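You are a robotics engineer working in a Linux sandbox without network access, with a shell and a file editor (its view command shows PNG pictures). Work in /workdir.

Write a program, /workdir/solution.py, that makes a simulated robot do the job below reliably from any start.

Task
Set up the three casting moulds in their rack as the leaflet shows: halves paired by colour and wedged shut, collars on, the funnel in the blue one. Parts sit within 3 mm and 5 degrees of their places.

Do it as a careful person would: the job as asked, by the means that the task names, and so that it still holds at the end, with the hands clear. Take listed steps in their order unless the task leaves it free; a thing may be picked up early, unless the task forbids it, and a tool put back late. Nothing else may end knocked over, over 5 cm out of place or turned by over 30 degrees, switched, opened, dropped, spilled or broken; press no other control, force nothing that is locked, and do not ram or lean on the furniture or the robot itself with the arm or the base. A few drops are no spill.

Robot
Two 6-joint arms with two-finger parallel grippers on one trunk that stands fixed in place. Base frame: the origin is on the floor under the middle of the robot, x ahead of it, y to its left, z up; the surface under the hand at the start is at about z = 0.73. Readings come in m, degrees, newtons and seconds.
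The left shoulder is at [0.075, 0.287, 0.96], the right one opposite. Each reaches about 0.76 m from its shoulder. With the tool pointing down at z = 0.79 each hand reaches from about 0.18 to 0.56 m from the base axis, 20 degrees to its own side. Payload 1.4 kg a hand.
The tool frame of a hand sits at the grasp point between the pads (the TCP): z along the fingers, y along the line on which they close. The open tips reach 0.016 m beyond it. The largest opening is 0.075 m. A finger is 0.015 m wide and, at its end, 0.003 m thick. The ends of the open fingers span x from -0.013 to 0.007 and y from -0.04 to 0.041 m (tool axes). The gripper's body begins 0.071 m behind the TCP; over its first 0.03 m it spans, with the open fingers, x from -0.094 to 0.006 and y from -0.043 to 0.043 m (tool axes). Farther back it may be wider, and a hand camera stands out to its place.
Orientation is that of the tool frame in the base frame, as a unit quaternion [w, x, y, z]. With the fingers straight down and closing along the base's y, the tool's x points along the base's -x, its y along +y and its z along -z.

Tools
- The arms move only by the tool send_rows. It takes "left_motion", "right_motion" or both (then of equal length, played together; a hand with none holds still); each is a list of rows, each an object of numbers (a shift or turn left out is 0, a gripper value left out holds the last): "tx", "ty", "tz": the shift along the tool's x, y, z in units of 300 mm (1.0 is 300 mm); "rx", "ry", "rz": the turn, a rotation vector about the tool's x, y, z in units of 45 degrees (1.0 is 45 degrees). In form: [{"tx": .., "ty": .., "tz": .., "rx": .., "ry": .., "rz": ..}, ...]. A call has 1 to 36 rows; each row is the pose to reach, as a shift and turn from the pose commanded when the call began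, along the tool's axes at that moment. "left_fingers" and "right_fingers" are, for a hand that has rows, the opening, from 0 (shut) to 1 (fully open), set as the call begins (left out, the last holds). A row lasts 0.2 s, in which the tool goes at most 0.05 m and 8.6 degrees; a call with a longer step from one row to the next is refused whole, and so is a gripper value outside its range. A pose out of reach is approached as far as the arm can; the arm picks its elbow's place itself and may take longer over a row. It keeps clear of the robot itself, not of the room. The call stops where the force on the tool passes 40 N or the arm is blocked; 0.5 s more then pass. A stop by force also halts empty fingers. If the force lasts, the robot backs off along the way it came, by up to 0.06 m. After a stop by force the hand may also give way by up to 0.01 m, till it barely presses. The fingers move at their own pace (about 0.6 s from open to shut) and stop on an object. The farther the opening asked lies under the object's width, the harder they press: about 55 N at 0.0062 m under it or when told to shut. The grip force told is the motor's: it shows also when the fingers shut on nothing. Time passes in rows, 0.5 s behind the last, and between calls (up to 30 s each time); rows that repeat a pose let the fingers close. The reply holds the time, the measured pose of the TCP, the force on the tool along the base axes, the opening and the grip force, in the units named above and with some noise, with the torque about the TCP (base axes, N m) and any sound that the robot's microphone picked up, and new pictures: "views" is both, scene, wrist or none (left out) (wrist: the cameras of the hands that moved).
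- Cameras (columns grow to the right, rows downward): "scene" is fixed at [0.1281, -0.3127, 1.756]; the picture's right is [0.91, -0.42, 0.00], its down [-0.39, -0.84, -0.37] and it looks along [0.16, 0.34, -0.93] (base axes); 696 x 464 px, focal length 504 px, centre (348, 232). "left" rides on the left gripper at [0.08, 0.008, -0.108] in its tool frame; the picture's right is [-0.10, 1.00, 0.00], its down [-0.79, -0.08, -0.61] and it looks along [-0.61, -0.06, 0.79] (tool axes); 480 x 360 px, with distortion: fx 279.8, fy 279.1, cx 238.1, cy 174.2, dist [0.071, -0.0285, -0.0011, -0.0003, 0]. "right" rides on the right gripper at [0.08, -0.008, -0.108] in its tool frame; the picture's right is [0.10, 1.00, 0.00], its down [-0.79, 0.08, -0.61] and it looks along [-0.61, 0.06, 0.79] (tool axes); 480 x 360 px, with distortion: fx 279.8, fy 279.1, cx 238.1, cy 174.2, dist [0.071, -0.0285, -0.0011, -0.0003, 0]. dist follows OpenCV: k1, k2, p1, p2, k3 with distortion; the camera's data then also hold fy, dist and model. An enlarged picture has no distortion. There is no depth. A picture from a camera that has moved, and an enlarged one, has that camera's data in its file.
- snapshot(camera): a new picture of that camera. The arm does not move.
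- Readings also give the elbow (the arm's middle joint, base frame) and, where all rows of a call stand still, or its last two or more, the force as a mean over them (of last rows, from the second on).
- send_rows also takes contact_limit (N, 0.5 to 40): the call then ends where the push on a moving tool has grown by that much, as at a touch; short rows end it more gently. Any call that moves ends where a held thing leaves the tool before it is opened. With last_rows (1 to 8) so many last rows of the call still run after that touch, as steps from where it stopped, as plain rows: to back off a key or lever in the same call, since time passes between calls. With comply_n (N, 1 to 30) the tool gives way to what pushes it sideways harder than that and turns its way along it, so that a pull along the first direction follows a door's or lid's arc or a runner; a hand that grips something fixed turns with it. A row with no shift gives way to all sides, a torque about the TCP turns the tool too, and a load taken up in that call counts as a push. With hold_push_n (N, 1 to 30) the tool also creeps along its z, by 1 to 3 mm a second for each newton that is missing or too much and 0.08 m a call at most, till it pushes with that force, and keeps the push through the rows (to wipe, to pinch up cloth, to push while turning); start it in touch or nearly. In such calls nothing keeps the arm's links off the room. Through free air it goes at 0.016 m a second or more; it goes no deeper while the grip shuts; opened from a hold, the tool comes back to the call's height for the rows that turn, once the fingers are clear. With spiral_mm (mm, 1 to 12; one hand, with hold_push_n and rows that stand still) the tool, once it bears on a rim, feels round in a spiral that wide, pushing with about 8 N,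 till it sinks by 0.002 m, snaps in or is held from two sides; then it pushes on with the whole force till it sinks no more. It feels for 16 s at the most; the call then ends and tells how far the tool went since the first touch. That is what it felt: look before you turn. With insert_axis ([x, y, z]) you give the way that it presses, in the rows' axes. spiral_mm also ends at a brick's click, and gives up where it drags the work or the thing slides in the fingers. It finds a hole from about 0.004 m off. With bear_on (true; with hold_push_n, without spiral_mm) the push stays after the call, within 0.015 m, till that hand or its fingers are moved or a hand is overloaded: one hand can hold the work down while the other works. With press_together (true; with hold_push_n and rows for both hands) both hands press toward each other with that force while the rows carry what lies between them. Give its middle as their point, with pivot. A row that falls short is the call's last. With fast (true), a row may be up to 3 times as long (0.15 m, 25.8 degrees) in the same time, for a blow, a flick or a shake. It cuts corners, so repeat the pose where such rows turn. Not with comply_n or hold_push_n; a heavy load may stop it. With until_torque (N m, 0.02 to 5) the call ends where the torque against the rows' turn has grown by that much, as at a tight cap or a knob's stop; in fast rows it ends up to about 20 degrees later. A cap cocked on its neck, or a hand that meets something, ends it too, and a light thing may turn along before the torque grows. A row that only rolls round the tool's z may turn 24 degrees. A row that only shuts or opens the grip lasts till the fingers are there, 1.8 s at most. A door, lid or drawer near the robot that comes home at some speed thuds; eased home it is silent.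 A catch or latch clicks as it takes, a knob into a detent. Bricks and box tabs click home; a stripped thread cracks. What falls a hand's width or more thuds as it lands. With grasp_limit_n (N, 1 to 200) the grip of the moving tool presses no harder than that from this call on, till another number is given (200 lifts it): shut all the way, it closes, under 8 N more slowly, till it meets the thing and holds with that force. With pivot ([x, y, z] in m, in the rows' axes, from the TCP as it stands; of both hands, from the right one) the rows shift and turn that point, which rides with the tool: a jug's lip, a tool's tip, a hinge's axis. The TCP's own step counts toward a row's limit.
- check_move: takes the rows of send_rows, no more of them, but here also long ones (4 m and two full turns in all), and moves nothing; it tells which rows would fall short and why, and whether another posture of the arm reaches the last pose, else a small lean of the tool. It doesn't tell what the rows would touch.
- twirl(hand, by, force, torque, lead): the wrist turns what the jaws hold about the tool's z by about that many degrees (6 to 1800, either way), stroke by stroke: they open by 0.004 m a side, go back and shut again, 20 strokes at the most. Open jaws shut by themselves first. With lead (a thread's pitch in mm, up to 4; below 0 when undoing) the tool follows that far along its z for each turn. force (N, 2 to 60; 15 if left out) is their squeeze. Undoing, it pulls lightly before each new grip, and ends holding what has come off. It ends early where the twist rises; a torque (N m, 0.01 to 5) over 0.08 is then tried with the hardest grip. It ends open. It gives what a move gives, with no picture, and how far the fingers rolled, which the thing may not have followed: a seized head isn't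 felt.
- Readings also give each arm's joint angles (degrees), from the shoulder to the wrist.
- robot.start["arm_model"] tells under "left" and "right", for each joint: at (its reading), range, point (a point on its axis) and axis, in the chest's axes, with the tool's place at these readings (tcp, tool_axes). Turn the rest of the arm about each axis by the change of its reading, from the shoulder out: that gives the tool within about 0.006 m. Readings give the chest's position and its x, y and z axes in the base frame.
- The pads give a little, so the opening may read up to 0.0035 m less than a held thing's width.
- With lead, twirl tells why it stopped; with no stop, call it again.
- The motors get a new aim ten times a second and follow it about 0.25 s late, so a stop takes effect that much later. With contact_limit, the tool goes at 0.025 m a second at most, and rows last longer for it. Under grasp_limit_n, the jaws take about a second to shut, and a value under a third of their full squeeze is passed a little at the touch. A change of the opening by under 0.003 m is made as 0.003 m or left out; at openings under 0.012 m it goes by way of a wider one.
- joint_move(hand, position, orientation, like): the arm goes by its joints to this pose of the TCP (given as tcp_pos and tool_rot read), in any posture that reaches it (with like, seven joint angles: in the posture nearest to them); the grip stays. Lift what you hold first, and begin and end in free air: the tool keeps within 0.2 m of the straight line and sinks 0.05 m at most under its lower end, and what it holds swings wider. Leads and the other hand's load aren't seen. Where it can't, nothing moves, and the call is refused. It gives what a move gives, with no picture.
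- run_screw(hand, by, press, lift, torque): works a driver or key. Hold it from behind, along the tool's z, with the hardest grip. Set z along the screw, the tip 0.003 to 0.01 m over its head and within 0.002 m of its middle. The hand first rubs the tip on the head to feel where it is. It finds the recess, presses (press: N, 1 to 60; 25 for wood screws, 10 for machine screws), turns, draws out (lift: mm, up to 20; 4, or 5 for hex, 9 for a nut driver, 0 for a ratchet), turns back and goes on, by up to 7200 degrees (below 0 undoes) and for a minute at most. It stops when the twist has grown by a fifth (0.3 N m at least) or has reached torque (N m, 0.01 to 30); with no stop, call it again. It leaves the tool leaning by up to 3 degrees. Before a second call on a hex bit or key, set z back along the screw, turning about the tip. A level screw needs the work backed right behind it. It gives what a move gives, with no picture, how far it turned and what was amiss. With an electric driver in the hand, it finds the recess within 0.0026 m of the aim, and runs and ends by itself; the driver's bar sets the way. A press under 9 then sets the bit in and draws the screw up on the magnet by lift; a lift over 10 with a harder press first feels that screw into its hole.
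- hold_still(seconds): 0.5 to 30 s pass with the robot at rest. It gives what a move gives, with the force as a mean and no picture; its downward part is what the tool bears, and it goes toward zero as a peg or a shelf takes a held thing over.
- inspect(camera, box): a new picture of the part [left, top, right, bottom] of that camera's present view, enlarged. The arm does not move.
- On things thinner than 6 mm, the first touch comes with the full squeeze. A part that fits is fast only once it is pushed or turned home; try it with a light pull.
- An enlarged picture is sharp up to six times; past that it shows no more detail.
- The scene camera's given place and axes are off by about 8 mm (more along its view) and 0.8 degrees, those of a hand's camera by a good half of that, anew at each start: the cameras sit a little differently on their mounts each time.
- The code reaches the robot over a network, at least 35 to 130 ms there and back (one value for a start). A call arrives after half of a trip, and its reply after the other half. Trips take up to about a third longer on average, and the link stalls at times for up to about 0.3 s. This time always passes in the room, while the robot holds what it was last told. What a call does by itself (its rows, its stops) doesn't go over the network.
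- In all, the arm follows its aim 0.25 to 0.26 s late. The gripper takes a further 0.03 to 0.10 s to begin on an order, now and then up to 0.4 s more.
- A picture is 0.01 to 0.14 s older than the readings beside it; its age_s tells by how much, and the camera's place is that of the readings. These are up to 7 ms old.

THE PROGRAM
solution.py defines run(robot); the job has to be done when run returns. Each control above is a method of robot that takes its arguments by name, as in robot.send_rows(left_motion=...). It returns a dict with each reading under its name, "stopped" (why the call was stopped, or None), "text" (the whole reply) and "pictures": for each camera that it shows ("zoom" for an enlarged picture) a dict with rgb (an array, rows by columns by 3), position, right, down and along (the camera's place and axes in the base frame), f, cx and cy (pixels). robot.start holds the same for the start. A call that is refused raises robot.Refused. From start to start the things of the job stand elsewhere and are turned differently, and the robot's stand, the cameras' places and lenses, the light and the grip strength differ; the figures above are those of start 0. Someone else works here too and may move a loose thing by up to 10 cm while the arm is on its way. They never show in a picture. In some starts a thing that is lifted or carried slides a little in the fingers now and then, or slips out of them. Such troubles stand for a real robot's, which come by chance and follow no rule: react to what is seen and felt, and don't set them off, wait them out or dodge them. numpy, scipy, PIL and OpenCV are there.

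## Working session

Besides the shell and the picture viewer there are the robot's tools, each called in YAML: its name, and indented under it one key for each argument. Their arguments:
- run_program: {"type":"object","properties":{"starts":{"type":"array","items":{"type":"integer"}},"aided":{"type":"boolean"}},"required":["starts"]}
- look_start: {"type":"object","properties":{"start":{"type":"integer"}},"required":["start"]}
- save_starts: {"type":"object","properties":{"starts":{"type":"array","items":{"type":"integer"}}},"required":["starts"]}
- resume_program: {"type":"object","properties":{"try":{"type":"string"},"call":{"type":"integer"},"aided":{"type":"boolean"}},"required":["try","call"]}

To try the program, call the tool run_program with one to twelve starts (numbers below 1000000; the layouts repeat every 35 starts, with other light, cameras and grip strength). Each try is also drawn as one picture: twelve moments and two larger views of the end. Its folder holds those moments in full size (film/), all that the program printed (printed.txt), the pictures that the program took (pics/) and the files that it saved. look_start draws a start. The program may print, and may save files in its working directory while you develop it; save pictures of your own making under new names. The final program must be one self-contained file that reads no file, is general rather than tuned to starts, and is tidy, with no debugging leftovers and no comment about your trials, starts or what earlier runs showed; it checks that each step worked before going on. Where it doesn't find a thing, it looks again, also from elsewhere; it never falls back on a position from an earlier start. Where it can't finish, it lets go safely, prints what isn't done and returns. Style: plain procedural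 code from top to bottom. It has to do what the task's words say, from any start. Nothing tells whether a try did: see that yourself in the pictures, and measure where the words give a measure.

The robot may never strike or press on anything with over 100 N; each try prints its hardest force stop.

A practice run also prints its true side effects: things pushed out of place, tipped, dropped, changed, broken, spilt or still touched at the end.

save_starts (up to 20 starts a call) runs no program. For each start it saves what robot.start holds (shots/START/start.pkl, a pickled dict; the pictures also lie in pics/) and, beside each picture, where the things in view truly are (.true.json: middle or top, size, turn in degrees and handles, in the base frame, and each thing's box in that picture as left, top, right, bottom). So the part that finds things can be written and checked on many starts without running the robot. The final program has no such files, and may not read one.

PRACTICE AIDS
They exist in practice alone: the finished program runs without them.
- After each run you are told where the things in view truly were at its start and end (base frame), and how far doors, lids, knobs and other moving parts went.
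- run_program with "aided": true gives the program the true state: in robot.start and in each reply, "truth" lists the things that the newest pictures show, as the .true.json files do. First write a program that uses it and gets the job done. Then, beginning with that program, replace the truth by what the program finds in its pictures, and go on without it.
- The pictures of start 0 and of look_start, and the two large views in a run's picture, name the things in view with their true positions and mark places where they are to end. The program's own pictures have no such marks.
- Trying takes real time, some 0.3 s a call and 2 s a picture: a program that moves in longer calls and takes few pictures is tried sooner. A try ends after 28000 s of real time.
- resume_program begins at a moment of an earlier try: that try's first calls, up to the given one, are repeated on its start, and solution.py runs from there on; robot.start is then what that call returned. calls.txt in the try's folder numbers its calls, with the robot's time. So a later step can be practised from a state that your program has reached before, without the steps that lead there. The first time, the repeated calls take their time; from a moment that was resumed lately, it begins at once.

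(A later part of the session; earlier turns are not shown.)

```bash
cd /workdir && cat src/p7_*.py
```

```text
# ---------------------------------------------------------------- picking and placing

def is_seen(part, view):
    return part.seen_in == view.number and any(part is other for other in S.parts)


def same_turn(part, pose, like):
    """A round part may be taken as turned any way about its axis: the way nearest to like."""
    if not SHAPES[part.kind].axial:
        return pose
    return pose @ turn("z", heading(inverse(pose) @ like))


def posture_for(hand, tool):
    q = joints_for(hand, tool)
    if joint_room(as_read(hand, q)) < 0.5:
        raise Trouble(f"the {hand} arm does not reach there")
    return q


def settle_at(hand, tool, back):
    """Brings the tool to a pose close by.  The joints stick, so it first draws back and then takes a run at it."""
    goal, now = posture_for(hand, tool), joints_now(hand)
    away = posture_for(hand, back @ tool) - goal
    away = np.where(abs(away) > 0.8, away, np.where(abs(away) > 0.25, np.sign(away), np.sign(now - goal)) * 0.8)
    away[abs(now - goal) + abs(posture_for(hand, back @ tool) - goal) < 0.08] = 0
    send(hand, [aim_for(hand, goal + away, now)] * 2 + [aim_for(hand, goal, goal + away)] * 2, 0.008)
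    _note("settle", hand, tool)  # dbg
    expect_at(hand, tool)
    S.trim[hand] += 0.4 * np.clip(goal - joints_now(hand), -0.6, 0.6)


def pick(move):
    """Closes in on a part, looking again on the way, and lifts it.  False if it is no longer where it was."""
    part, hand, opening = move.part, move.hand, opening_for(move.width)
    planned = S.bench.pose @ move.start
    tool = planned @ move.entry
    part.penalties[max(0, move.number - 1):move.number + 2] += 0.5
    standoff = free_run(hand, tool, -tool[:3, 2], opening, obstacles(part))
    travel(hand, posture_for(hand, tool @ shift(z=-standoff)), opening)
    for back in (min(0.035, standoff - 0.012), 0.0):
        view = look(hand)
        if not any(part is other for other in S.parts) or part.misses:
            part.eyes = part.eyes[:1]
            return False
        pose = same_turn(part, part.fit.pose if is_seen(part, view) else part.pose, planned)
        change = change_between(planned, pose, SHAPES[part.kind].middle)
        tool = pose @ move.entry
        gap = arm_gaps(hand, posture_for(hand, tool), opening, obstacles(part))
        _pick(move, back, is_seen(part, view), change, gap)  # dbg
        if length(change[3:]) > 0.015 or length(change[:3]) > 0.2 or gap < -0.003:
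            return False
        glide(hand, tool @ shift(z=-back), 0.012)
        expect_at(hand, tool @ shift(z=-back))
    set_fingers(hand, 0, grasp_limit_n=SQUEEZE[part.kind])
    send(hand, [S.aim[hand]] * 3)
    _gripped(move)  # dbg
    if abs(S.opening[hand] + 0.001 - move.width) > 0.005:
        raise Trouble(f"the fingers did not close on the {part.kind} as planned")
    part.hand, part.width, part.grip, S.held = hand, S.opening[hand], inverse(move.grasp), part
    glide(hand, shift(z=free_run(hand, tool, (0, 0, 1), move.width, obstacles(part))) @ tool_now(hand))
    check_hold(hand)
    return True


def check_hold(hand):
    """Looks at the held part; it is a Trouble if it has slipped out."""
    if S.opening[hand] < S.held.width - 0.006:
        raise Trouble(f"the {S.held.kind} slipped from the fingers")
    return look(hand)


def seat_in_view(view, step, end):
    """Where the held part has to go, as it appears in a view: parts follow the ones that they sit on."""
    bench = S.bench.pose if view.bench is None else view.bench
    seat = bench @ end

    def appears(name):
        part = step_of(name, step.colour).part
        return part.fit.pose if is_seen(part, view) and part.fit.weakest > 0.3 else bench @ on_bench(part.pose)

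    if step is None or step.name == "back half":
        return seat
    if step.name == "front half":
        side = (inverse(bench) @ appears("back half"))[1, 3] - end[1, 3]
        return bench @ shift(0, np.clip(0.5 * side, -0.0006, 0.0006)) @ end
    if step.name == "wedge":
        face = place_of(inverse(bench) @ appears("front half"), (-0.014, 0, 0.07))[0]
        return bench @ shift(max(face - 0.0025, (face - 0.0285) / 2) - end[0, 3]) @ end
    hole = place_of(appears("collar"), (0, 0, 0.026)) if step.name == "funnel" else \
        np.mean([place_of(appears(name), (0.014, 0, 0.085)) for name in ("back half", "front half")], 0)
    return shift(*(hole - seat[:3, 3])[:2]) @ seat


def error_to(part, pose):
    """How far the held part is from a pose: its turn in degrees, and the shift of its origin along the bench's axes."""
    change = change_between(part.pose, same_turn(part, pose, part.pose), (0, 0, 0))
    return np.degrees(length(change[:3])), change[3:] @ S.bench.pose[:3, :3]


def tool_for(part, pose, like):
    return same_turn(part, pose, like) @ inverse(part.grip)


def along_bench(x, z):
    return shift(*S.bench.pose[:3, 0] * x + (0, 0, z))


# For each kind of seat: the level of its mouth, the play allowed there in x and y, and the offset in x there and above.
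SEATS = {"back half": (RIB_Z, 0.0018, 0.0007, -0.003, -0.006), "front half": (RIB_Z, 0.0012, 0.0007, -0.005, -0.0085),
         "wedge": (0.062, 0.0012, 0.001, 0, -0.008), "collar": (MOULD_Z, 0.0007, 0.0007, 0, 0), "funnel": (0.123, 0.001, 0.001, 0, 0),
         "holder": (0.024, 0.0015, 0.0015, 0, 0), "board": (0.008, 0.004, 0.004, 0, 0)}
TRIAL_SPOTS = ((0, 0), (-1, 0), (1, 0), (0, 1), (0, -1), (0, 0))


def find_seat(move, step):
    return seat_in_view(check_hold(move.hand), step, move.end)


def line_up(move, step, seat, hover, play):
    """Brings the held part to a point over its seat, correcting until the picture shows it there."""
    part, hand = move.part, move.hand
    for attempt in range(6):
        settle_at(hand, tool_for(part, hover @ seat, S.bench.pose @ move.end), shift(z=0.006))
        seat = find_seat(move, step)
        angle, error = error_to(part, hover @ seat)
        _lined(step, angle, *error)  # dbg
        if (abs(error[:2]) < np.array(play) * (1 + 0.2 * attempt)).all() and angle < 2.5:
            break
    return seat


def seat_name(move, step):
    stands = move.end[2, 2] > 0.99
    return step.name if step else "holder" if stands and move.part.kind in ("wedge", "funnel") else "board"


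def sink(hand, depth):
    """Lowers the tool in short stages, and stops where it is held up."""
    goal = shift(z=-depth) @ tool_now(hand)
    for above in np.linspace(depth, 0, 2 + int(abs(depth) / 0.016))[1:]:
        glide(hand, shift(z=above) @ goal, 0.005)
        if (tool_now(hand) - goal)[2, 3] > above + 0.005:
            return


def lower_into_seat(move, step):
    """Lines the held part up over its seat and lowers it; where it catches, lifts it and tries again."""
    part, hand, like = move.part, move.hand, S.bench.pose @ move.end
    mouth, *play, offset, wide = SEATS[seat_name(move, step)]
    bottom = transform(move.end, SHAPES[part.kind].corners)[:, 2].min()
    mouth = max(mouth, bottom + 0.008)
    height, top = mouth + 0.006 - bottom, max(mouth + 0.04, MOULD_Z + 0.015) - bottom
    if not step:
        top = min(top, free_run(hand, tool_for(part, like, like), (0, 0, 1), move.width, obstacles(part)))
        height = min(height, top)
    travel(hand, posture_for(hand, tool_for(part, along_bench(wide, top) @ like, like)))
    seat = find_seat(move, step)
    if part.kind == "wedge" and step:
        lowest = step.pose[2, 3] + 0.004 - move.end[2, 3]
        rise = min([z for z in np.arange(lowest, 0.02, 0.002) if room_at(move, shift(z=z) @ seat) > 0.002], default=0)
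        move.end, height, seat = shift(z=rise) @ move.end, height - rise, shift(z=rise) @ seat
    if room_at(move, seat) < -0.002:
        raise Trouble(f"the {part.kind} sits badly in the fingers")
    for level in [level for level in (top - 0.01, height + 0.012) if height < level < top]:
        tool = tool_for(part, along_bench(wide, level) @ seat, like)
        glide(hand, tool, 0.012)
        expect_at(hand, tool)
    towards = turn("z", heading(tool_now(hand) @ DOWN))
    for attempt, spot in enumerate(TRIAL_SPOTS):
        aside = shift(*towards[:3, :2] @ np.multiply(spot, min(play) + 0.0003))
        seat = line_up(move, step, seat, aside @ along_bench(offset, height), play)
        stop_short = 0.002 if offset else -0.001 if step else -0.003
        sink(hand, -error_to(part, seat)[1][2] - stop_short)
        seat = find_seat(move, step)
        angle, error = error_to(part, seat)
        _lowered(step, angle, *error)  # dbg
        if -error[2] < (max(0.004, min(0.006, height - 0.01) + stop_short) + 0.0004 * attempt if step else 0.011):
            return seat
        glide(hand, shift(z=0.008) @ tool_now(hand), 0.008)
    raise Trouble(f"the {part.kind} does not go into its seat")


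def room_at(move, pose):
    """The room round the hand, shut and opened, when the held part is at a pose."""
    q = posture_for(move.hand, tool_for(move.part, pose, S.bench.pose @ move.end))
    return min(arm_gaps(move.hand, q, move.width + play, obstacles(move.part)) for play in (-0.002, opening_for(move.width) - move.width))


def let_go(hand):
    """Opens the fingers a little and draws the hand back along them."""
    S.held = None
    set_fingers(hand, S.opening[hand] + PLAY_ROOM - 0.002, grasp_limit_n=200)
    tool = tool_now(hand)
    distance = free_run(hand, tool, -tool[:3, 2], S.opening[hand], TRUNK + solids_of([S.bench]))
    glide(hand, tool @ shift(z=-min(distance, SHORT_RUN)), 0.008)
    if distance > SHORT_RUN + 0.005:
        glide(hand, tool @ shift(z=-distance))


def doubt(part):
    """Widens the belief about a part that has been touched."""
    angles, shifts = ((5, 1.5, 1.5), (0.0015, 0.003, 0.005)) if part.kind == "wedge" and part.step else ([2.5] * 3, [0.0025] * 3)
    part.spread, part.misses, part.checks = np.linalg.inv(belief(angles, shifts, S.bench.pose)), 0, 0


def place(move, step):
    """Sets the held part down.  A half is pushed against the back on its last way down, a wedge is centred."""
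    part, hand = move.part, move.hand
    seat = lower_into_seat(move, step)
    if step and part.kind == "half":
        for sink, push in ((0.001, 2), (-0.001, 4)):
            x, _, z = error_to(part, seat)[1]
            glide(hand, along_bench(x, z + sink) @ tool_now(hand), 0.003, push * S.bench.pose[:3, 0])
            _pushed(hand, step, move)  # dbg
    for _ in range(4 if step and part.kind in ("wedge", "funnel") else 0):
        x, y, _ = error_to(part, seat)[1]
        if np.hypot(x * (part.kind == "funnel"), y) < 0.001:
            break
        glide(hand, shift(*S.bench.pose[:3, :2] @ (x, y)) @ tool_now(hand), 0.003)
        seat = find_seat(move, step)
        _lowered(step, error_to(part, seat)[0], *error_to(part, seat)[1])  # dbg
    relax(hand)
    end = shift(z=0.005) @ step.pose if step and part.kind == "wedge" else move.end
    part.pose = same_turn(part, S.bench.pose @ end, part.pose)
    if step:
        step.part, part.step, step.presses = part, step, 0
    doubt(part)
    let_go(hand)
    look(hand)


def bring_fingertips(hand, lean, part, find_spot):
    """Looks at a part from above a spot on it, and brings the closed fingertips close over that spot."""
    tool = shift(*find_spot(part)) @ lean
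    height = free_run(hand, tool, (0, 0, 1), OPEN, obstacles(part))
    travel(hand, posture_for(hand, shift(z=max(height, 0.06)) @ tool), OPEN if height > 0.06 else 0.03)
    view = look(hand)
    if part.misses and not part.step:
        raise Trouble(f"the {part.kind} is not where it was")
    spot = find_spot(SimpleNamespace(kind=part.kind, pose=part.fit.pose) if is_seen(part, view) else part)
    set_fingers(hand, 0)
    glide(hand, shift(*spot + (0, 0, 0.02)) @ lean)
    settle_at(hand, shift(*spot + (0, 0, 0.012)) @ lean, shift(z=0.006))
    return spot


def lift_fingertips(hand, part):
    relax(hand)
    tool = tool_now(hand)
    glide(hand, shift(z=0.025) @ tool, 0.008)
    glide(hand, shift(z=0.06) @ tool)
    if arm_gaps(hand, joints_now(hand), OPEN, obstacles(part)) > 0.005:
        set_fingers(hand, OPEN)
    look(hand)


def drag(plan):
    """Draws a lying part along the board under the closed fingertips."""
    part, hand = plan.part, plan.hand
    spot = bring_fingertips(hand, plan.lean, part, top_of)
    glide(hand, shift(*spot - (0, 0, 0.007)) @ plan.lean, 0.004)
    start = tool_now(hand)
    for leg in plan.legs:
        way = (shift(*leg) @ start - tool_now(hand))[:3, 3]
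        if length(way) > 0.008:
            glide(hand, shift(*leg) @ start, 0.005, 2 * unit(way) - (0, 0, 3))
    part.pose = shift(*(tool_now(hand) - start)[:2, 3]) @ part.pose
    part.drags += 1
    part.spread, part.eyes = np.linalg.inv(belief((1, 1, 15), (0.008, 0.008, 0.001))), []
    lift_fingertips(hand, part)


def head_of(wedge):
    return place_of(wedge.pose, (-0.0105, 0, 0.07))


def press_wedge(step):
    """Pushes a wedge home with the closed fingertips."""
    wedge = step.part
    touch = plan_touch([head_of(wedge) - (0, 0, 0.004)], obstacles(wedge))
    if not touch:
        raise Trouble("no way to press the wedge")
    hand, lean = touch
    spot = bring_fingertips(hand, lean, wedge, head_of)
    for push in (4, 8, 14, 20):
        spot[2] = min(spot[2], place_of(tool_now(hand), FINGERTIP)[2])
        glide(hand, shift(*spot - (0, 0, 0.001)) @ lean, 0.004, (0, 0, -push))
        _pressed(hand, spot, push)  # dbg
    step.presses += 1
    wedge.pose = S.bench.pose @ shift(0, on_bench(wedge.pose)[1, 3] - step.pose[1, 3]) @ step.pose
    for name in ("back half", "front half", "wedge"):
        doubt(step_of(name, step.colour).part)
    lift_fingertips(hand, wedge)


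# ---------------------------------------------------------------- checking and mending

# How far a part may be off its place: in x, y and z, and in degrees.
LIMITS = {"back half": (0.004, 0.003, 0.004, 6), "front half": (0.004, 0.003, 0.004, 6), "loose wedge": (0.008, 0.0022, 0.04, 6),
          "wedge": (0.0035, 0.0027, 0.004, 4.5), "collar": (0.003, 0.003, 0.003, 4.5), "funnel": (0.0025, 0.0025, 0.0035, 4.5)}


def misplacement(step):
    """A placed part's errors and their uncertainties, as shares of its limits."""
    part = step.part
    change = change_between(step.pose, same_turn(part, on_bench(part.pose), step.pose), SHAPES[part.kind].middle)
    axes = np.kron(np.eye(2), S.bench.pose[:3, :3])
    unsure = np.sqrt(np.diag(axes.T @ part.spread @ axes)) * (1, 1, not SHAPES[part.kind].axial, 1, 1, 1)
    *shifts, angle = LIMITS["loose wedge" if part.kind == "wedge" and not step.presses else step.name]
    limits = np.r_[[np.radians(angle)] * 3, shifts] * (1 + 0.1 * step.redone)
    return abs(change) / limits, unsure / limits


def check_step(step):
    """Looks at a placed part until it is clear whether it sits in its place."""
    part = step.part
    for looks in range(4):
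        if looks:
            look_at_part(part)
        if step.part is None:
            return False
        error, unsure = misplacement(step)
        _done(step, error, unsure)  # dbg
        if not part.misses and ((error + unsure).max() < 1 or (error - 2 * unsure).max() > 1 and looks > 1):
            break
    return error.max() < 1 and is_sure(part)


def take_back(step):
    """Opens a step again whose part is misplaced or is found elsewhere; False if there is no way to do better."""
    part, S.upset = step.part, True
    if part and not is_sure(part):
        survey([part.kind], 12)
        if step.part and not is_sure(part) and is_complete(part.kind):
            forget(part)
    elif part and step.redone < 4 and np.isfinite(plan_move(part, goal_of(step), True).cost):
        reopen(step)
    return step.part is None


def put_aside(part):
    """Puts the held part down at a free place, if need be just as it sits in the fingers."""
    hand, goal = part.hand, any_wayside(part)
    grasp = SimpleNamespace(tools=inverse(part.grip)[None], widths=np.array([part.width]))
    hanging = turn("z", np.arange(0, 360, 30)) @ DOWN @ part.grip
    hanging = shift(z=-transform(hanging[0], SHAPES[part.kind].corners)[:, 2].min()) @ hanging
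    poses = np.concatenate([S.bench.pose @ shift(*spot) @ hanging for spot in free_spots(part)[:5]])
    places = [goal, SimpleNamespace(poses=poses, costs=5 + S.random.rand(len(poses)))]
    costs, numbers = best_access(grasp, places, obstacles(part), 0.001, [hand])
    if not np.isfinite(costs).any():
        raise Trouble(f"no free place for the {part.kind}")
    end = places[costs.argmin()].poses[numbers[costs.argmin(), 0]]
    place(SimpleNamespace(part=part, hand=hand, width=part.width, end=on_bench(end)), None)


def doubt_steps(reach):
    """Has those placed parts checked again that lie within this distance of a hand."""
    for step in S.steps:
        if step.part and not step.firm and min(length(tool_now(hand)[:3, 3] - middle_of(step.part)) for hand in SIDE) < reach:
            step.done = False
            doubt(step.part)


def free_hands():
    """After a trouble: puts down what is still held and takes the hands out of the things."""
    for attempt in range(5):
        try:
            take_readings(S.robot.hold_still(seconds=1.0))
            if S.held and (S.opening[S.held.hand] < 0.004 or attempt == 4):
                forget(S.held)
                S.held, S.upset = None, True
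            for hand in SIDE:
                near = obstacles(held_by(hand)) + [moved_solid(S.bench.pose, LOOSE_ZONE)]
                if held_by(hand):
                    if ball_gaps(transform(S.held.pose, outer_points(S.held.kind)), 0.0, near) < 0.01:
                        glide(hand, shift(z=0.05) @ tool_now(hand), 0.01)
                    look(hand)
                    put_aside(S.held)
                elif attempt == 4 or arm_gaps(hand, joints_now(hand), S.opening[hand], near) < 0.005:
                    let_go(hand)
            return
        except Trouble as trouble:
            print(trouble)


# ---------------------------------------------------------------- the job

def title(step):
    return f"{step.name} of the {COLOUR_NAMES[step.colour]} mould"


def start_state(robot):
    S.__dict__.update(robot=robot, random=np.random.RandomState(0), table=0.73, read={}, play={}, opening={},
                      offset={hand: np.zeros(6) for hand in SIDE}, mount={hand: camera_mount(hand) for hand in SIDE},
                      mount_support=dict.fromkeys(SIDE, 0.0), aim_known=dict.fromkeys(SIDE, False), finger_mask={}, last_view={},
                      trim={hand: np.zeros(6) for hand in SIDE},
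                      views=0, upset=False, sightings=[], bench=None, leaflet=None, held=None, parts=[],
                      interest=np.where(ON_BOARD, 1.0, 0.3), steps=leaflet_steps())
    take_readings(robot.start)
    S.aim = dict(S.read)


def next_step():
    """The first step that is open, leaving out a mould on which an earlier step has failed for good."""
    failed = []
    for step in S.steps:
        if not step.done and step.colour not in failed:
            if step.tries <= 12:
                return step
            failed.append(step.colour)
    return None


def look_again(step):
    """There is no move for a step: the parts for it and their neighbours may not lie as they seemed to."""
    parts = candidates(step) + in_the_seat(step)
    print(f"{title(step)}: " + (f"no way to take a {step.kind}" if parts else f"no {step.kind} found"))
    step.tries += 1
    near = [other for other in S.parts if not other.step and any(length(middle_of(other) - middle_of(part)) < 0.08 for part in parts)]
    S.upset = True
    forget(*near)


def work_on(step):
    """One go at a step: brings its part there if need be, and checks it."""
    if step.part is None:
        step.tries += 1
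        survey(COUNTS, 8)
        if not candidates(step):
            survey([step.kind], 16)
        move = choose_move(step)
        if move is None:
            return look_again(step)
        _move(step, move)  # dbg
        if move.legs is not None:
            return drag(move)
        if not pick(move):
            return back_away(move.hand, 0.06)
        place(move, step if move.final else None)
        if not move.final:
            return
    verdict = check_step(step)
    while step.kind == "wedge" and step.part and step.presses < 3 and (stands_high(step) if step.presses else verdict):
        press_wedge(step)
        verdict = check_step(step)
    if not verdict:
        print(f"{title(step)}: not in its place")
        if take_back(step):
            return
        if step.kind == "wedge" and not step.presses:
            return press_wedge(step)
    step.done, step.good = True, verdict
    for name in ("back half", "front half", "wedge") if step.kind == "wedge" else ():
        step_of(name, step.colour).firm = True


def stands_high(step):
    return on_bench(step.part.pose)[2, 3] > step.pose[2, 3] + 0.0028


def work_through_steps():
    while step := next_step():
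        try:
            work_on(step)
        except Trouble as trouble:
            print(f"{title(step)}: {trouble}")
            step.tries += step.part is not None
            doubt_steps(0.1)
            free_hands()


def run(robot):
    start_state(robot)
    try:
        get_bearings()
        survey(COUNTS, 24)
        _surveyed()  # dbg
        work_through_steps()
        doubt_steps(np.inf)
        work_through_steps()
        for hand in SIDE:
            travel(hand, PARKED)
    except Trouble as trouble:
        print(trouble)
    undone = [title(step) for step in S.steps if not (step.done and step.good)]
    print("Not done: " + ", ".join(undone) if undone else "All three moulds are set up.")
```

```bash
cd /workdir && cat src/p5_*.py
```

```text
# ---------------------------------------------------------------- finding the bench, calibrating

ARM_BELIEF = belief([0.5] * 3, [0.003] * 3)
ARM_ERROR, CAMERA_ERROR = np.linalg.inv(belief([0.5] * 3, [0.002] * 3)), np.linalg.inv(belief([0.15] * 3, [0.0006] * 3))


def on_bench(pose):
    return inverse(S.bench.pose) @ pose


def middle_of(thing):
    return place_of(thing.pose, SHAPES[thing.kind].middle)


def hand_view(hand, picture):
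    tool = tool_now(hand)
    own = [moved_solid(tool, body) for body in hand_solids(S.opening[hand])]
    view = make_view(picture, tool @ S.mount[hand], own + TRUNK)
    view.hand, view.tool, view.bench = hand, tool, None
    if held_by(hand):
        S.held.pose = tool @ S.held.grip
    return view


def calibrate_mount(hand, picture):
    """Finds where the camera sits on the hand from the outline of the open fingers."""
    nominal, fingers = camera_mount(hand), finger_outline()
    view = make_view(picture, nominal)
    starts = slide_shape(view, fingers, shift(*np.outer(nominal[:3, 2], np.arange(-0.014, 0.015, 0.002))), 33, stride=2)
    fits = [fit_shape(view, fingers, pose, belief([0.4] * 3, [0.005] * 3), reaches=(12, 8, 5, 3, 2, 2), expected=np.eye(4))
            for _, pose in starts[:6]]
    best = max(fits, key=lambda fit: fit.support, default=NO_FIT)
    if best.support > S.mount_support[hand]:
        S.mount[hand], S.mount_support[hand] = inverse(best.pose) @ nominal, best.support


def search_bench(view):
    """Looks for the rack anywhere in a picture, starting from pairs of its colour patches."""
    level = S.table + 0.012
    spots = [(y, point_on_level(view, pixel, level + 0.062)) for colour, y in SLOTS.items()
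             for pixel, _ in blobs(view.colours[colour] > 0.6, 25)[:8]]
    poses = []
    for y1, first in spots:
        for y2, second in spots:
            if y1 > y2 and abs(length(first - second) / (y1 - y2) - 1) < 0.15:
                yaw = np.degrees(np.arctan2(*(first - second)[1::-1])) - 90
                poses += [shift(*first) @ turn("z", yaw + extra) @ shift(0.047, -y1, -0.062) for extra in (-4, 0, 4)]
    if not poses:
        return NO_FIT
    return find_shape(view, SHAPES["bench"], np.array(poses), 24, belief([3] * 3, [0.015] * 3), tries=6)


def fit_bench(view):
    """The bench as it appears in a picture; the search is wide while the arm is not calibrated."""
    halves = [step.part for step in S.steps if step.firm and step.kind == "half"]
    form, pose, blockers = SimpleNamespace(**vars(SHAPES["bench"])), S.bench.pose, surroundings(S.bench, *halves)
    for half in halves:
        seat = shift(0, np.clip(on_bench(half.pose)[1, 3] - half.step.pose[1, 3], -0.001, 0.001)) @ half.step.pose
        form.edges = np.vstack([form.edges, moved_edges(seat, SHAPES["half"].edges[::2])])
        form.solids = form.solids + [moved_solid(seat, SHAPES["half"].solids[0])]
    if sum(sighting.hand == view.hand for sighting in S.sightings) >= 3:
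        starts = [pose] + [start for _, start in slide_shape(view, form, pose[None], 9, blockers, 3, 0.0)]
        fit = max([fit_shape(view, form, start, ARM_BELIEF, blockers, expected=pose) for start in starts], key=evidence)
        if fit.support > 0.5 or fit.count < 200:
            return fit
    poses = np.array([shift(z=z) @ pose @ turn("z", yaw) for yaw in range(-4, 5, 2) for z in (-0.008, 0, 0.008)])
    return find_shape(view, form, poses, 48, belief([3] * 3, [0.015] * 3), blockers, expected=pose)


def spread_at(spread, lever):
    """The covariance of a pose, given about one point, about the point that lies a lever further on."""
    carry = np.eye(6)
    carry[3:, :3] = np.cross(np.eye(3), lever).T
    return carry @ spread @ carry.T


def calibration_misfit(x, bench):
    """Weighted errors of all sightings of the bench, for joint offsets x[:12] and a bench moved by x[12:]."""
    middle, errors = SHAPES["bench"].middle, [x / np.repeat((2.5, 10, 0.05), (12, 1, 3))]
    bench = bench @ shift(*x[13:]) @ turn("z", x[12])
    for offset, hand in zip((x[:6], x[6:12]), SIDE):
        own = [sighting for sighting in S.sightings if sighting.hand == hand]
        if own:
            q, seen, weights = (np.array([getattr(sighting, name) for sighting in own]) for name in ("q", "bench", "weight"))
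            seen = tool_at(hand, q + offset) @ S.mount[hand] @ seen
            error = np.c_[to_vector(seen @ inverse(bench))[:, :3], place_of(seen, middle) - place_of(bench, middle)]
            errors.append((weights @ error[..., None]).ravel())
    return np.concatenate(errors + [[(bench[2, 3] + TABLE_Z - S.table) / 0.004]])


def calibrate_arms(view, fit):
    """Adds a sighting of the bench, then refits the joint offsets and the place of the bench to all of them."""
    lever = place_of(fit.pose, SHAPES["bench"].middle) - view.camera[:3, 3]
    spread = 4 * np.linalg.inv(fit.information) + 1.5 * spread_at(CAMERA_ERROR, lever)
    S.sightings.append(SimpleNamespace(hand=view.hand, q=joints_now(view.hand) - S.offset[view.hand],
                                       bench=inverse(view.camera) @ fit.pose, weight=np.linalg.inv(np.linalg.cholesky(spread))))
    x = np.r_[S.offset["left"], S.offset["right"], np.zeros(4)]
    for _ in range(3):
        error = calibration_misfit(x, S.bench.pose)
        slope = np.array([calibration_misfit(x + step, S.bench.pose) - error for step in np.eye(16) * 1e-5]).T / 1e-5
        weight = 1 / (1 + (error / 3) ** 2) ** 0.5
        x = x - np.linalg.solve((slope.T * weight) @ slope, (slope.T * weight) @ error)
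    S.offset = {"left": x[:6], "right": x[6:12]}
    bench = S.bench.pose @ shift(*x[13:]) @ turn("z", x[12])
    for thing in filter(None, S.parts + [S.leaflet]):
        thing.pose = bench @ on_bench(thing.pose)
    S.bench.pose = bench


def take_view(hand, picture):
    """Turns a picture into a view; view.bench is the bench as it appears there, if it does."""
    view = hand_view(hand, picture)
    fit = fit_bench(view) if S.bench else search_bench(view)
    glimpse = S.leaflet and fit.support > 0.6 and fit.count > 35
    if fit.support > 0.5 and fit.tint > 0.6 and fit.count > (100 if S.bench else 200):
        if S.bench is None:
            S.bench = SimpleNamespace(kind="bench", pose=shift(*fit.pose[:2, 3], S.table - TABLE_Z) @ turn("z", heading(fit.pose)))
        seen = inverse(view.camera) @ fit.pose
        calibrate_arms(view, fit)
        view = hand_view(hand, picture)
        view.bench = view.camera @ seen
    elif glimpse:
        view.bench = fit.pose
    if view.bench is not None:
        view.bench_spread = np.linalg.inv(fit.information / 4 + ARM_BELIEF)
    return view


# ---------------------------------------------------------------- finding the parts

GROUNDS = [(FLOOR_Z, (-0.03, BACK_X, -0.15, 0.15)), (0.0, BOARD), (TABLE_Z, (-9, 9, -9, 9))]
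LEVEL, LEANING = belief((0.5, 0.5, 20), (0.02, 0.02, 0.001)), belief([15] * 3, [0.015] * 3)


def foot_of(form, pose):
    corners = transform(pose, form.corners)
    return corners[corners[:, 2] < corners[:, 2].min() + 0.003].mean(0)


def resting(view, form, pose, grounds=GROUNDS):
    """The pose moved along its line of sight until it rests in the rack, on the board or on the table."""
    sight = place_of(pose, form.middle) - view.camera[:3, 3]
    for level, (x0, x1, y0, y1) in grounds:
        drop = S.bench.pose[2, 3] + level - transform(pose, form.corners)[:, 2].min()
        moved = shift(*sight * drop / min(sight[2], -0.02)) @ pose
        x, y, _ = place_of(inverse(S.bench.pose), foot_of(form, moved))
        if x0 < x < x1 and y0 < y < y1:
            break
    return moved


def leaning_belief(form, pose):
    """A leaning part may be turned any way, but its foot stays on the ground."""
    height = np.r_[np.cross(foot_of(form, pose) - place_of(pose, form.middle), (0, 0, 1)), 0, 0, 1]
    return LEANING + np.outer(height, height) / 0.0015 ** 2


def search_leaflet(view):
    """Keeps the best fit of the leaflet so far, and counts the views that agree on it."""
    form, blockers = SHAPES["leaflet"], surroundings(S.leaflet)
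    poses = [S.bench.pose @ shift(x, y, TABLE_Z) @ turn("z", yaw)
             for x in (0.14, 0.19) for y in np.arange(-0.16, 0.17, 0.04) for yaw in range(-12, 13, 4)]
    fits = [fit_shape(view, form, resting(view, form, pose), LEVEL, blockers, (12, 8, 5, 3, 2))
            for _, pose in slide_shape(view, form, np.array(poses), 21, blockers)[:6]]
    fit = max(fits, key=evidence, default=NO_FIT)
    if fit.score > 0.65 and fit.count > 45 and np.linalg.inv(fit.information + LEVEL)[3:, 3:].trace() < 0.004 ** 2:
        same = S.leaflet and length(fit.pose[:3, 3] - S.leaflet.pose[:3, 3]) < 0.012
        if not S.leaflet or evidence(fit) > S.leaflet.evidence:
            S.leaflet = SimpleNamespace(kind="leaflet", pose=fit.pose, evidence=evidence(fit), sure=same)
        S.leaflet.sure = S.leaflet.sure or same


def ledges_at(view, pixel):
    """The tops of the rack's walls and of the moulds on which a thing that shows at a pixel may lie."""
    ledges = [(0.07, (BACK_X, 0.056, -0.155, 0.155)), (0.062, (-0.056, -0.0355, -0.155, 0.155))]
    ledges += [(MOULD_Z, (FRONT_X, BACK_X, y - 0.029, y + 0.029)) for colour, y in SLOTS.items() if step_of("back half", colour).part]
    spots = [place_of(inverse(S.bench.pose), point_on_level(view, pixel, S.bench.pose[2, 3] + level + 0.015)) for level, _ in ledges]
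    return [(level, box) for (level, box), spot in zip(ledges, spots) if (abs(spot[:2] - np.mean([box[::2], box[1::2]], 0))
                                                                           < np.subtract(box[1::2], box[::2]) / 2 + 0.02).all()]


def search_part(view, kind, pixel, blockers, grounds):
    """Tries every way in which a part can lie near a pixel; gives the best fit and the belief behind it."""
    form, found = SHAPES[kind], []
    height = S.bench.pose[2, 3] + (0.0 if grounds is GROUNDS else grounds[0][0])
    for rest in form.rests:
        spot = point_on_level(view, pixel, height + 1.6 * place_of(rest, form.middle)[2])
        scale = view.focal[0] / length(spot - view.camera[:3, 3])
        reach = int(0.8 * length(form.corners - form.middle).max() * scale)
        poses = shift(*spot[:2], height) @ turn("z", np.arange(0, 360, 12)) @ rest
        if form.axial and abs(rest[2, 2]) > 0.99:
            poses = shift(z=np.array([-0.012, 0, 0.012])) @ poses[0]
        found += slide_shape(view, form, poses, reach, blockers, max(2, round(2e-3 * scale)))[:3]
    starts = [pose for _, pose in sorted(found, key=lambda item: -item[0])[:7]]
    level = max([fit_shape(view, form, resting(view, form, pose, grounds), LEVEL, blockers) for pose in starts], key=evidence, default=NO_FIT)
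    if 0.3 < level.score < 0.72:
        leaning = max([fit_shape(view, form, pose, LEANING, blockers, (10, 8, 5, 5, 3, 2, 2)) for pose in starts], key=evidence)
        if leaning.score > level.score + 0.13:
            pose = resting(view, form, leaning.pose, grounds)
            prior = leaning_belief(form, pose)
            leaning = fit_shape(view, form, pose, prior, blockers, (4, 3, 2, 2))
            if leaning.score > level.score + 0.1 and evidence(leaning) > evidence(level):
                return leaning, prior, kind
    return level, LEVEL, kind


def clues(view):
    """Masks of the pixels that may belong to a part, with the kinds of part that they suggest."""
    palest = view.smooth.min(-1)
    width = int(0.075 * view.focal[0] / (view.camera[2, 3] - S.table)) | 1
    ground = cv2.morphologyEx(palest, cv2.MORPH_OPEN, np.ones((width, width)))
    return [(view.colours[STRIPE] > 0.6, ["half"]), (view.colours[RED] > 0.6, ["funnel", "wedge"]),
            (view.colours[BROWN] > 0.6, ["wedge"]), ((view.colours[WHITE] > 0.5) & (palest > 1.22 * ground + 8), ["collar", "half"])]


def is_clear_fit(fit):
    return fit.score > 0.53 and fit.weakest > 0.42 and fit.share > 0.5 and evidence(fit) > 8


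def is_match(fit):
    """Enough for a part that is expected there; in shade its colour may be lost."""
    return fit.score > 0.45 or fit.support > 0.6


def note_sighting(view, part, fit):
    """Records where a part was seen from, and the colour of its stripe."""
    part.misses, part.seen_in, part.fit = 0, view.number, fit
    if is_clear_fit(fit) and all(length(eye - view.camera[:3, 3]) > 0.06 for eye in part.eyes):
        part.eyes.append(view.camera[:3, 3])
    inside = (fit.seen.colours[:, 0] == STRIPE) & (fit.seen.signs[:, 0] > 0)
    pixels = fit.seen.pixels[inside] + 1.5 * fit.seen.normals[inside]
    for colour in SLOTS:
        part.votes[colour] += colour_at(view, colour, pixels).sum()


def can_rest(kind, pose):
    return any(abs(pose[2, 2] - rest[2, 2]) < 0.05 if SHAPES[kind].axial else pose[2, :3] @ rest[2, :3] > 0.998
               for rest in SHAPES[kind].rests)


def new_part(kind, fit, prior):
    """merits tell how the part's look-alike poses compare with this one; spread is the pose's covariance."""
    merits = np.array([0.0 if can_rest(kind, fit.pose @ twin) or not can_rest(kind, fit.pose) else -99 for twin in SHAPES[kind].twins])
    spread = np.linalg.inv(prior + np.linalg.inv(9 * np.linalg.inv(fit.information + np.eye(6)) + ARM_ERROR))
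    return SimpleNamespace(kind=kind, pose=fit.pose, spread=spread, merits=merits, eyes=[], votes=dict.fromkeys(SLOTS, 0.0),
                           step=None, checks=0, drags=0, penalties=np.zeros(2 * len(GRASPS[kind].tools)))


def overlaps(part, solids):
    middle = SHAPES[part.kind].middle
    core = transform(part.pose, middle + 0.7 * (outer_points(part.kind) - middle))
    return ball_gaps(core, 0.0, solids) < -0.001


def find_new_parts(view):
    """Explains the coloured patches that no known part accounts for well."""
    shaky = [part for part in S.parts if (not is_sure(part) if part.step else
                                          part.misses or part.seen_in == view.number and part.fit.score < 0.58)]
    labels = [moved_solid(S.bench.pose, prism(rectangle(-0.056, -0.04, 0.031, 0.062), y - 0.025, y + 0.025)) for y in SLOTS.values()]
    matched = [SimpleNamespace(kind=part.kind, pose=part.fit.pose) for part in S.parts if part.seen_in == view.number and part.fit.score > 0.7]
    known = outline_mask(view, view.blockers + surroundings(S.bench, *shaky) + solids_of(matched) + labels, 3)
    for mask, kinds in clues(view):
        for pixel, area in blobs(cv2.erode((mask & ~known).astype(np.uint8), np.ones((2, 2))), 12)[:10]:
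            spot = point_on_level(view, pixel, S.bench.pose[2, 3] + 0.03)
            x, y, _ = place_of(inverse(S.bench.pose), spot)
            distance = length(spot - view.camera[:3, 3])
            on_table = -0.3 < x < (0.32 if S.leaflet else BOARD[1]) and abs(y) < 0.56 and distance < 0.65
            if known[int(pixel[1]), int(pixel[0])] or not on_table or not 0.006 < np.sqrt(area) * distance / view.focal[0] < 0.12:
                continue
            solids = surroundings(*shaky)
            choices = [GROUNDS] + [[ledge] for ledge in ledges_at(view, pixel) if S.upset]
            fit, prior, kind = max([search_part(view, kind, pixel, solids, grounds) for kind in kinds for grounds in choices],
                                   key=lambda item: evidence(item[0]))
            if not is_clear_fit(fit) or (prior is not LEVEL and fit.score < 0.62):
                continue
            part = new_part(kind, fit, prior)
            rivals = [other for other in shaky if overlaps(part, solids_of([other]))]
            if overlaps(part, solids) or any(not other.misses and evidence(other.fit) + 6 > evidence(fit) for other in rivals):
                continue
            note_sighting(view, part, fit)
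            forget(*rivals)
            S.parts.append(part)
            known |= outline_mask(view, solids_of([part]), 3)


def refit(view, part, expected, spread, reach=9):
    """The best fit of a part near an expected pose, with more starts along a direction in which that is uncertain."""
    form, prior, blockers = SHAPES[part.kind], np.linalg.inv(spread), surroundings(part)
    sizes, directions = np.linalg.eigh(spread[3:, 3:])
    extra = [shift(*directions[:, 2] * np.sqrt(sizes[2]) * side) @ expected for side in (-1, 1, 2) if sizes[2] > 0.006 ** 2]
    starts = [expected] + [pose for _, pose in slide_shape(view, form, np.array([expected] + extra), reach, blockers, 2)]
    return max([fit_shape(view, form, pose, prior, blockers, (6, 4, 3, 2, 2), expected) for pose in starts], key=evidence)


def in_rack(points):
    x, y, _ = transform(inverse(S.bench.pose), points).T
    return (abs(x) < 0.06) & (abs(y) < 0.16)


def track(view, part):
    """Updates a known part from a view, as a Kalman filter does, and drops it when it is plainly gone."""
    form, drift, error, spread = SHAPES[part.kind], np.eye(4), ARM_ERROR, part.spread
    if view.bench is not None and in_rack([middle_of(part)]):
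        drift = view.bench @ inverse(S.bench.pose)
        error = spread_at(view.bench_spread, middle_of(part) - middle_of(S.bench)) + CAMERA_ERROR
    seen = edges_in_view(view, form, drift @ part.pose, in_the_way(view, view.blockers + surroundings(part), form, part.pose))
    if len(seen.points) < 20 or seen.share < (0.2 if part.step else 0.45) or length(middle_of(part) - view.camera[:3, 3]) > 0.6:
        return
    if not part.step:
        spread = spread + np.diag(np.r_[0, 0, np.radians(2), 0.0015, 0.0015, 0] ** 2)
    fits = [refit(view, part, drift @ part.pose @ twin, spread + error) if merit > -40 else NO_FIT
            for twin, merit in zip(form.twins, part.merits)]
    best = 0
    if any(is_clear_fit(fit) for fit in fits):
        part.merits += [max(evidence(fit), 0) for fit in fits]
        best = part.merits.argmax()
        part.merits = part.merits[np.arange(len(fits)) ^ best] - part.merits[best]
        part.pose = part.pose @ form.twins[best]
    fit = fits[best]
    _tracked(view, part, fit, seen)  # dbg
    if is_match(fit) and (part.step or fit.weakest > 0.25):
        distrust, prior = 6 + 40 * ramp(fit.score, 0.7, 0.45), np.linalg.inv(spread + error)
        gain = spread @ np.linalg.inv(spread + error + distrust * np.linalg.inv(fit.information + np.eye(6)))
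        change = change_between(part.pose, inverse(drift) @ fit.pose, form.middle)
        measured = change + np.linalg.solve(fit.information + np.eye(6), prior @ change)
        part.pose, part.spread = nudged(part.pose, form.middle, gain @ measured), spread - gain @ spread
        note_sighting(view, part, fit)
    elif not part.step or len(seen.points) > 30:
        part.misses += 2 if fit.support < 0.35 and seen.share > 0.7 else 1
        if part.misses >= min(len(part.eyes), 2) and not part.step:
            forget(part)


def forget(*parts):
    """Drops parts that are not where they were; the survey will look round their last places first."""
    S.parts = [part for part in S.parts if not any(part is other for other in parts)]
    for part in parts:
        if part.step:
            reopen(part.step)
        S.interest += 3 * (length((transform(S.bench.pose, CELLS) - middle_of(part))[:, :2]) < 0.14)


def fit_held(view):
    """Measures how the part sits between the fingers; it may have slid or swung there."""
    part, form = S.held, SHAPES[S.held.kind]
    fit = refit(view, part, part.pose, np.linalg.inv(belief((1, 3, 1), (0.003, 0.001, 0.003), view.tool)), 12)
    if fit.support < 0.6 and fit.share > 0.45:
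        moves = np.concatenate([shift(z=np.array([0, 0.008])), turn("x", (-10, 10))])
        poses = view.tool @ turn("y", np.arange(-60, 61, 6))[:, None] @ moves @ part.grip
        prior = belief((4, 10, 4), (0.008, 0.0015, 0.008), view.tool)
        swung = find_shape(view, form, poses.reshape(-1, 4, 4), 30, prior, surroundings(part), 5)
        if swung.score > max(0.55, fit.support + 0.12) and swung.count > max(30, 0.6 * fit.count):
            fit = swung
    _held(view, fit)  # dbg
    if is_match(fit):
        part.pose, part.grip, part.seen_in = fit.pose, inverse(view.tool) @ fit.pose, view.number


def look(hand, picture=None):
    """Takes a picture with a hand's camera and updates all that it shows."""
    picture = picture or S.robot.snapshot(camera=hand)["pictures"][hand]
    if S.mount_support[hand] < 0.9 and S.opening[hand] > OPEN - 0.001 and not S.held:
        calibrate_mount(hand, picture)
    view = S.last_view[hand] = take_view(hand, picture)
    view.number = S.views = S.views + 1
    if held_by(hand):
        fit_held(view)
    if S.bench:
        if not (S.leaflet and S.leaflet.sure):
            search_leaflet(view)
        for part in sorted(S.parts, key=lambda part: length(middle_of(part) - view.camera[:3, 3])):
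            if part is not S.held:
                track(view, part)
        if not S.held:
            find_new_parts(view)
    return view


# ---------------------------------------------------------------- looking around

CELLS = np.array([(x, y, 0.012) for x in np.arange(-0.24, 0.29, 0.025) for y in np.arange(-0.5, 0.51, 0.025)])
ON_BOARD = (abs(CELLS[:, 1]) < BOARD[3]) & (CELLS[:, 0] > BOARD[0]) & (CELLS[:, 0] < BOARD[1])


def would_show(hand, tool, points, solids):
    """How well a hand's camera would show each point from a tool pose, from 0 to 1."""
    view = SimpleNamespace(**{**vars(S.last_view[hand]), "camera": tool @ S.mount[hand]})
    pixels, depth = project(view, points)
    shows = in_frame(view, pixels, 35) & (depth > 0.05)
    fingers = np.zeros(len(points), bool)
    fingers[shows] = S.finger_mask[hand][pixels[shows, 1].astype(int), pixels[shows, 0].astype(int)]
    shows &= ~fingers
    shows[shows] = ~hidden(solids, points[shows], view.camera[:3, 3])
    return shows * ramp(length(points - view.camera[:3, 3]), 0.65, 0.3)


def look_at(points, weights, hands=tuple(SIDE), distances=(0.24, 0.45), solids=None):
    """Looks from the posture that shows the most of these weighted points; tells how well each showed."""
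    options, count = [], 500
    solids = TRUNK + surroundings() if solids is None else solids
    for hand in hands:
        draw = S.random.uniform
        targets = points[S.random.choice(len(points), count, p=weights / weights.sum())]
        tools = turn("z", draw(-150, 150, count)) @ turn("y", draw(-55, 25, count) * draw(0, 1, count)) @ turn("x", draw(-20, 20, count)) @ DOWN
        cameras = tools @ S.mount[hand]
        sights = cameras[:, :3, :3] @ unit(np.array([0, -0.33, 1]))
        tools[:, :3, 3] = targets - sights * draw(*distances, (count, 1)) - cameras[:, :3, 3]
        q = joints_for(hand, tools)
        q = q[(joint_room(as_read(hand, q)) > 6) & (sights[:, 2] < -0.45) & (abs(place_of(on_bench(tools), (0, 0, 0))[:, 1]) < 0.45)]
        q = q[arm_gaps(hand, q, OPEN, obstacles() + [moved_solid(S.bench.pose, LOOSE_ZONE)]) > 0.025] if len(q) else q
        for posture in q[:40]:
            shown = would_show(hand, tool_at(hand, posture), points, solids)
            options.append((shown @ weights / (200 + joint_distance(posture, joints_now(hand))), hand, posture, shown))
    for gain, hand, posture, shown in sorted(options, key=lambda option: -option[0])[:3]:
        try:
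            travel(hand, posture, OPEN)
        except Trouble as trouble:
            print(trouble)
            continue
        look(hand)
        return shown
    return np.zeros(len(points))


def look_at_part(part):
    """Looks at a part from close by, and from another side than before."""
    points = transform(part.pose, outer_points(part.kind)) + (0, 0, 0.002)
    look_at(points, np.ones(len(points)), distances=(0.2, 0.33), solids=TRUNK + surroundings(part))


def colour_of(half):
    colour = max(half.votes, key=half.votes.get)
    return colour if half.votes[colour] > max(12, 0.6 * sum(half.votes.values())) else None


def is_sure(part):
    if part.step:
        return part.step.firm or part.misses < 3
    return len(part.eyes) >= 2 and part.merits[1:].max(initial=-99) < (-20 if part.checks < 4 else 1)


def is_complete(kind):
    return sum(part.kind == kind and is_sure(part) for part in S.parts) >= COUNTS[kind]


def survey(kinds, limit):
    """Looks over the board and the table until all parts of these kinds are known for sure."""
    for _ in range(limit):
        missing = [kind for kind in kinds if not is_complete(kind)]
        doubtful = [part for part in S.parts if part.kind in missing and not is_sure(part) and part.checks < 4]
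        if not missing:
            S.interest = np.where(ON_BOARD, 0.1, 0.03)
            return
        if doubtful:
            doubtful[0].checks += 1
            look_at_part(doubtful[0])
        else:
            S.interest *= 1 - 0.9 * look_at(transform(S.bench.pose, CELLS), S.interest)


def get_bearings():
    """Finds the bench and the leaflet, and calibrates both arms on the bench."""
    for hand in SIDE:
        look(hand, S.robot.start["pictures"][hand])
    for swing in (0, -25, 15, -50):
        for hand in SIDE:
            send(hand, [OVERVIEW + (swing, 0, 0, 0, 0, swing)] * 2)
            view = look(hand)
            S.finger_mask[hand] = outline_mask(view, view.blockers[:-len(TRUNK)], 20)
            send(hand, [OVERVIEW])
        if S.bench:
            break
    else:
        raise Trouble("the rack was not found")
    rack = [(x, y, 0.075) for x in (-0.05, 0.05) for y in (-0.15, 0, 0.15)]
    sheet = [(x, y, z) for x, z in ((0.14, 0.01), (0.2, 0.12)) for y in np.arange(-0.35, 0.36, 0.05)]
    for hand in SIDE:
        for _ in range(6):
            if sum(sighting.hand == hand for sighting in S.sightings) < 4:
                look_at(transform(S.bench.pose, rack), np.ones(len(rack)), [hand])
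        for _ in range(3):
            if not (S.leaflet and S.leaflet.sure):
                look_at(transform(S.bench.pose, sheet), np.ones(len(sheet)), [hand], (0.35, 0.6), TRUNK)
```

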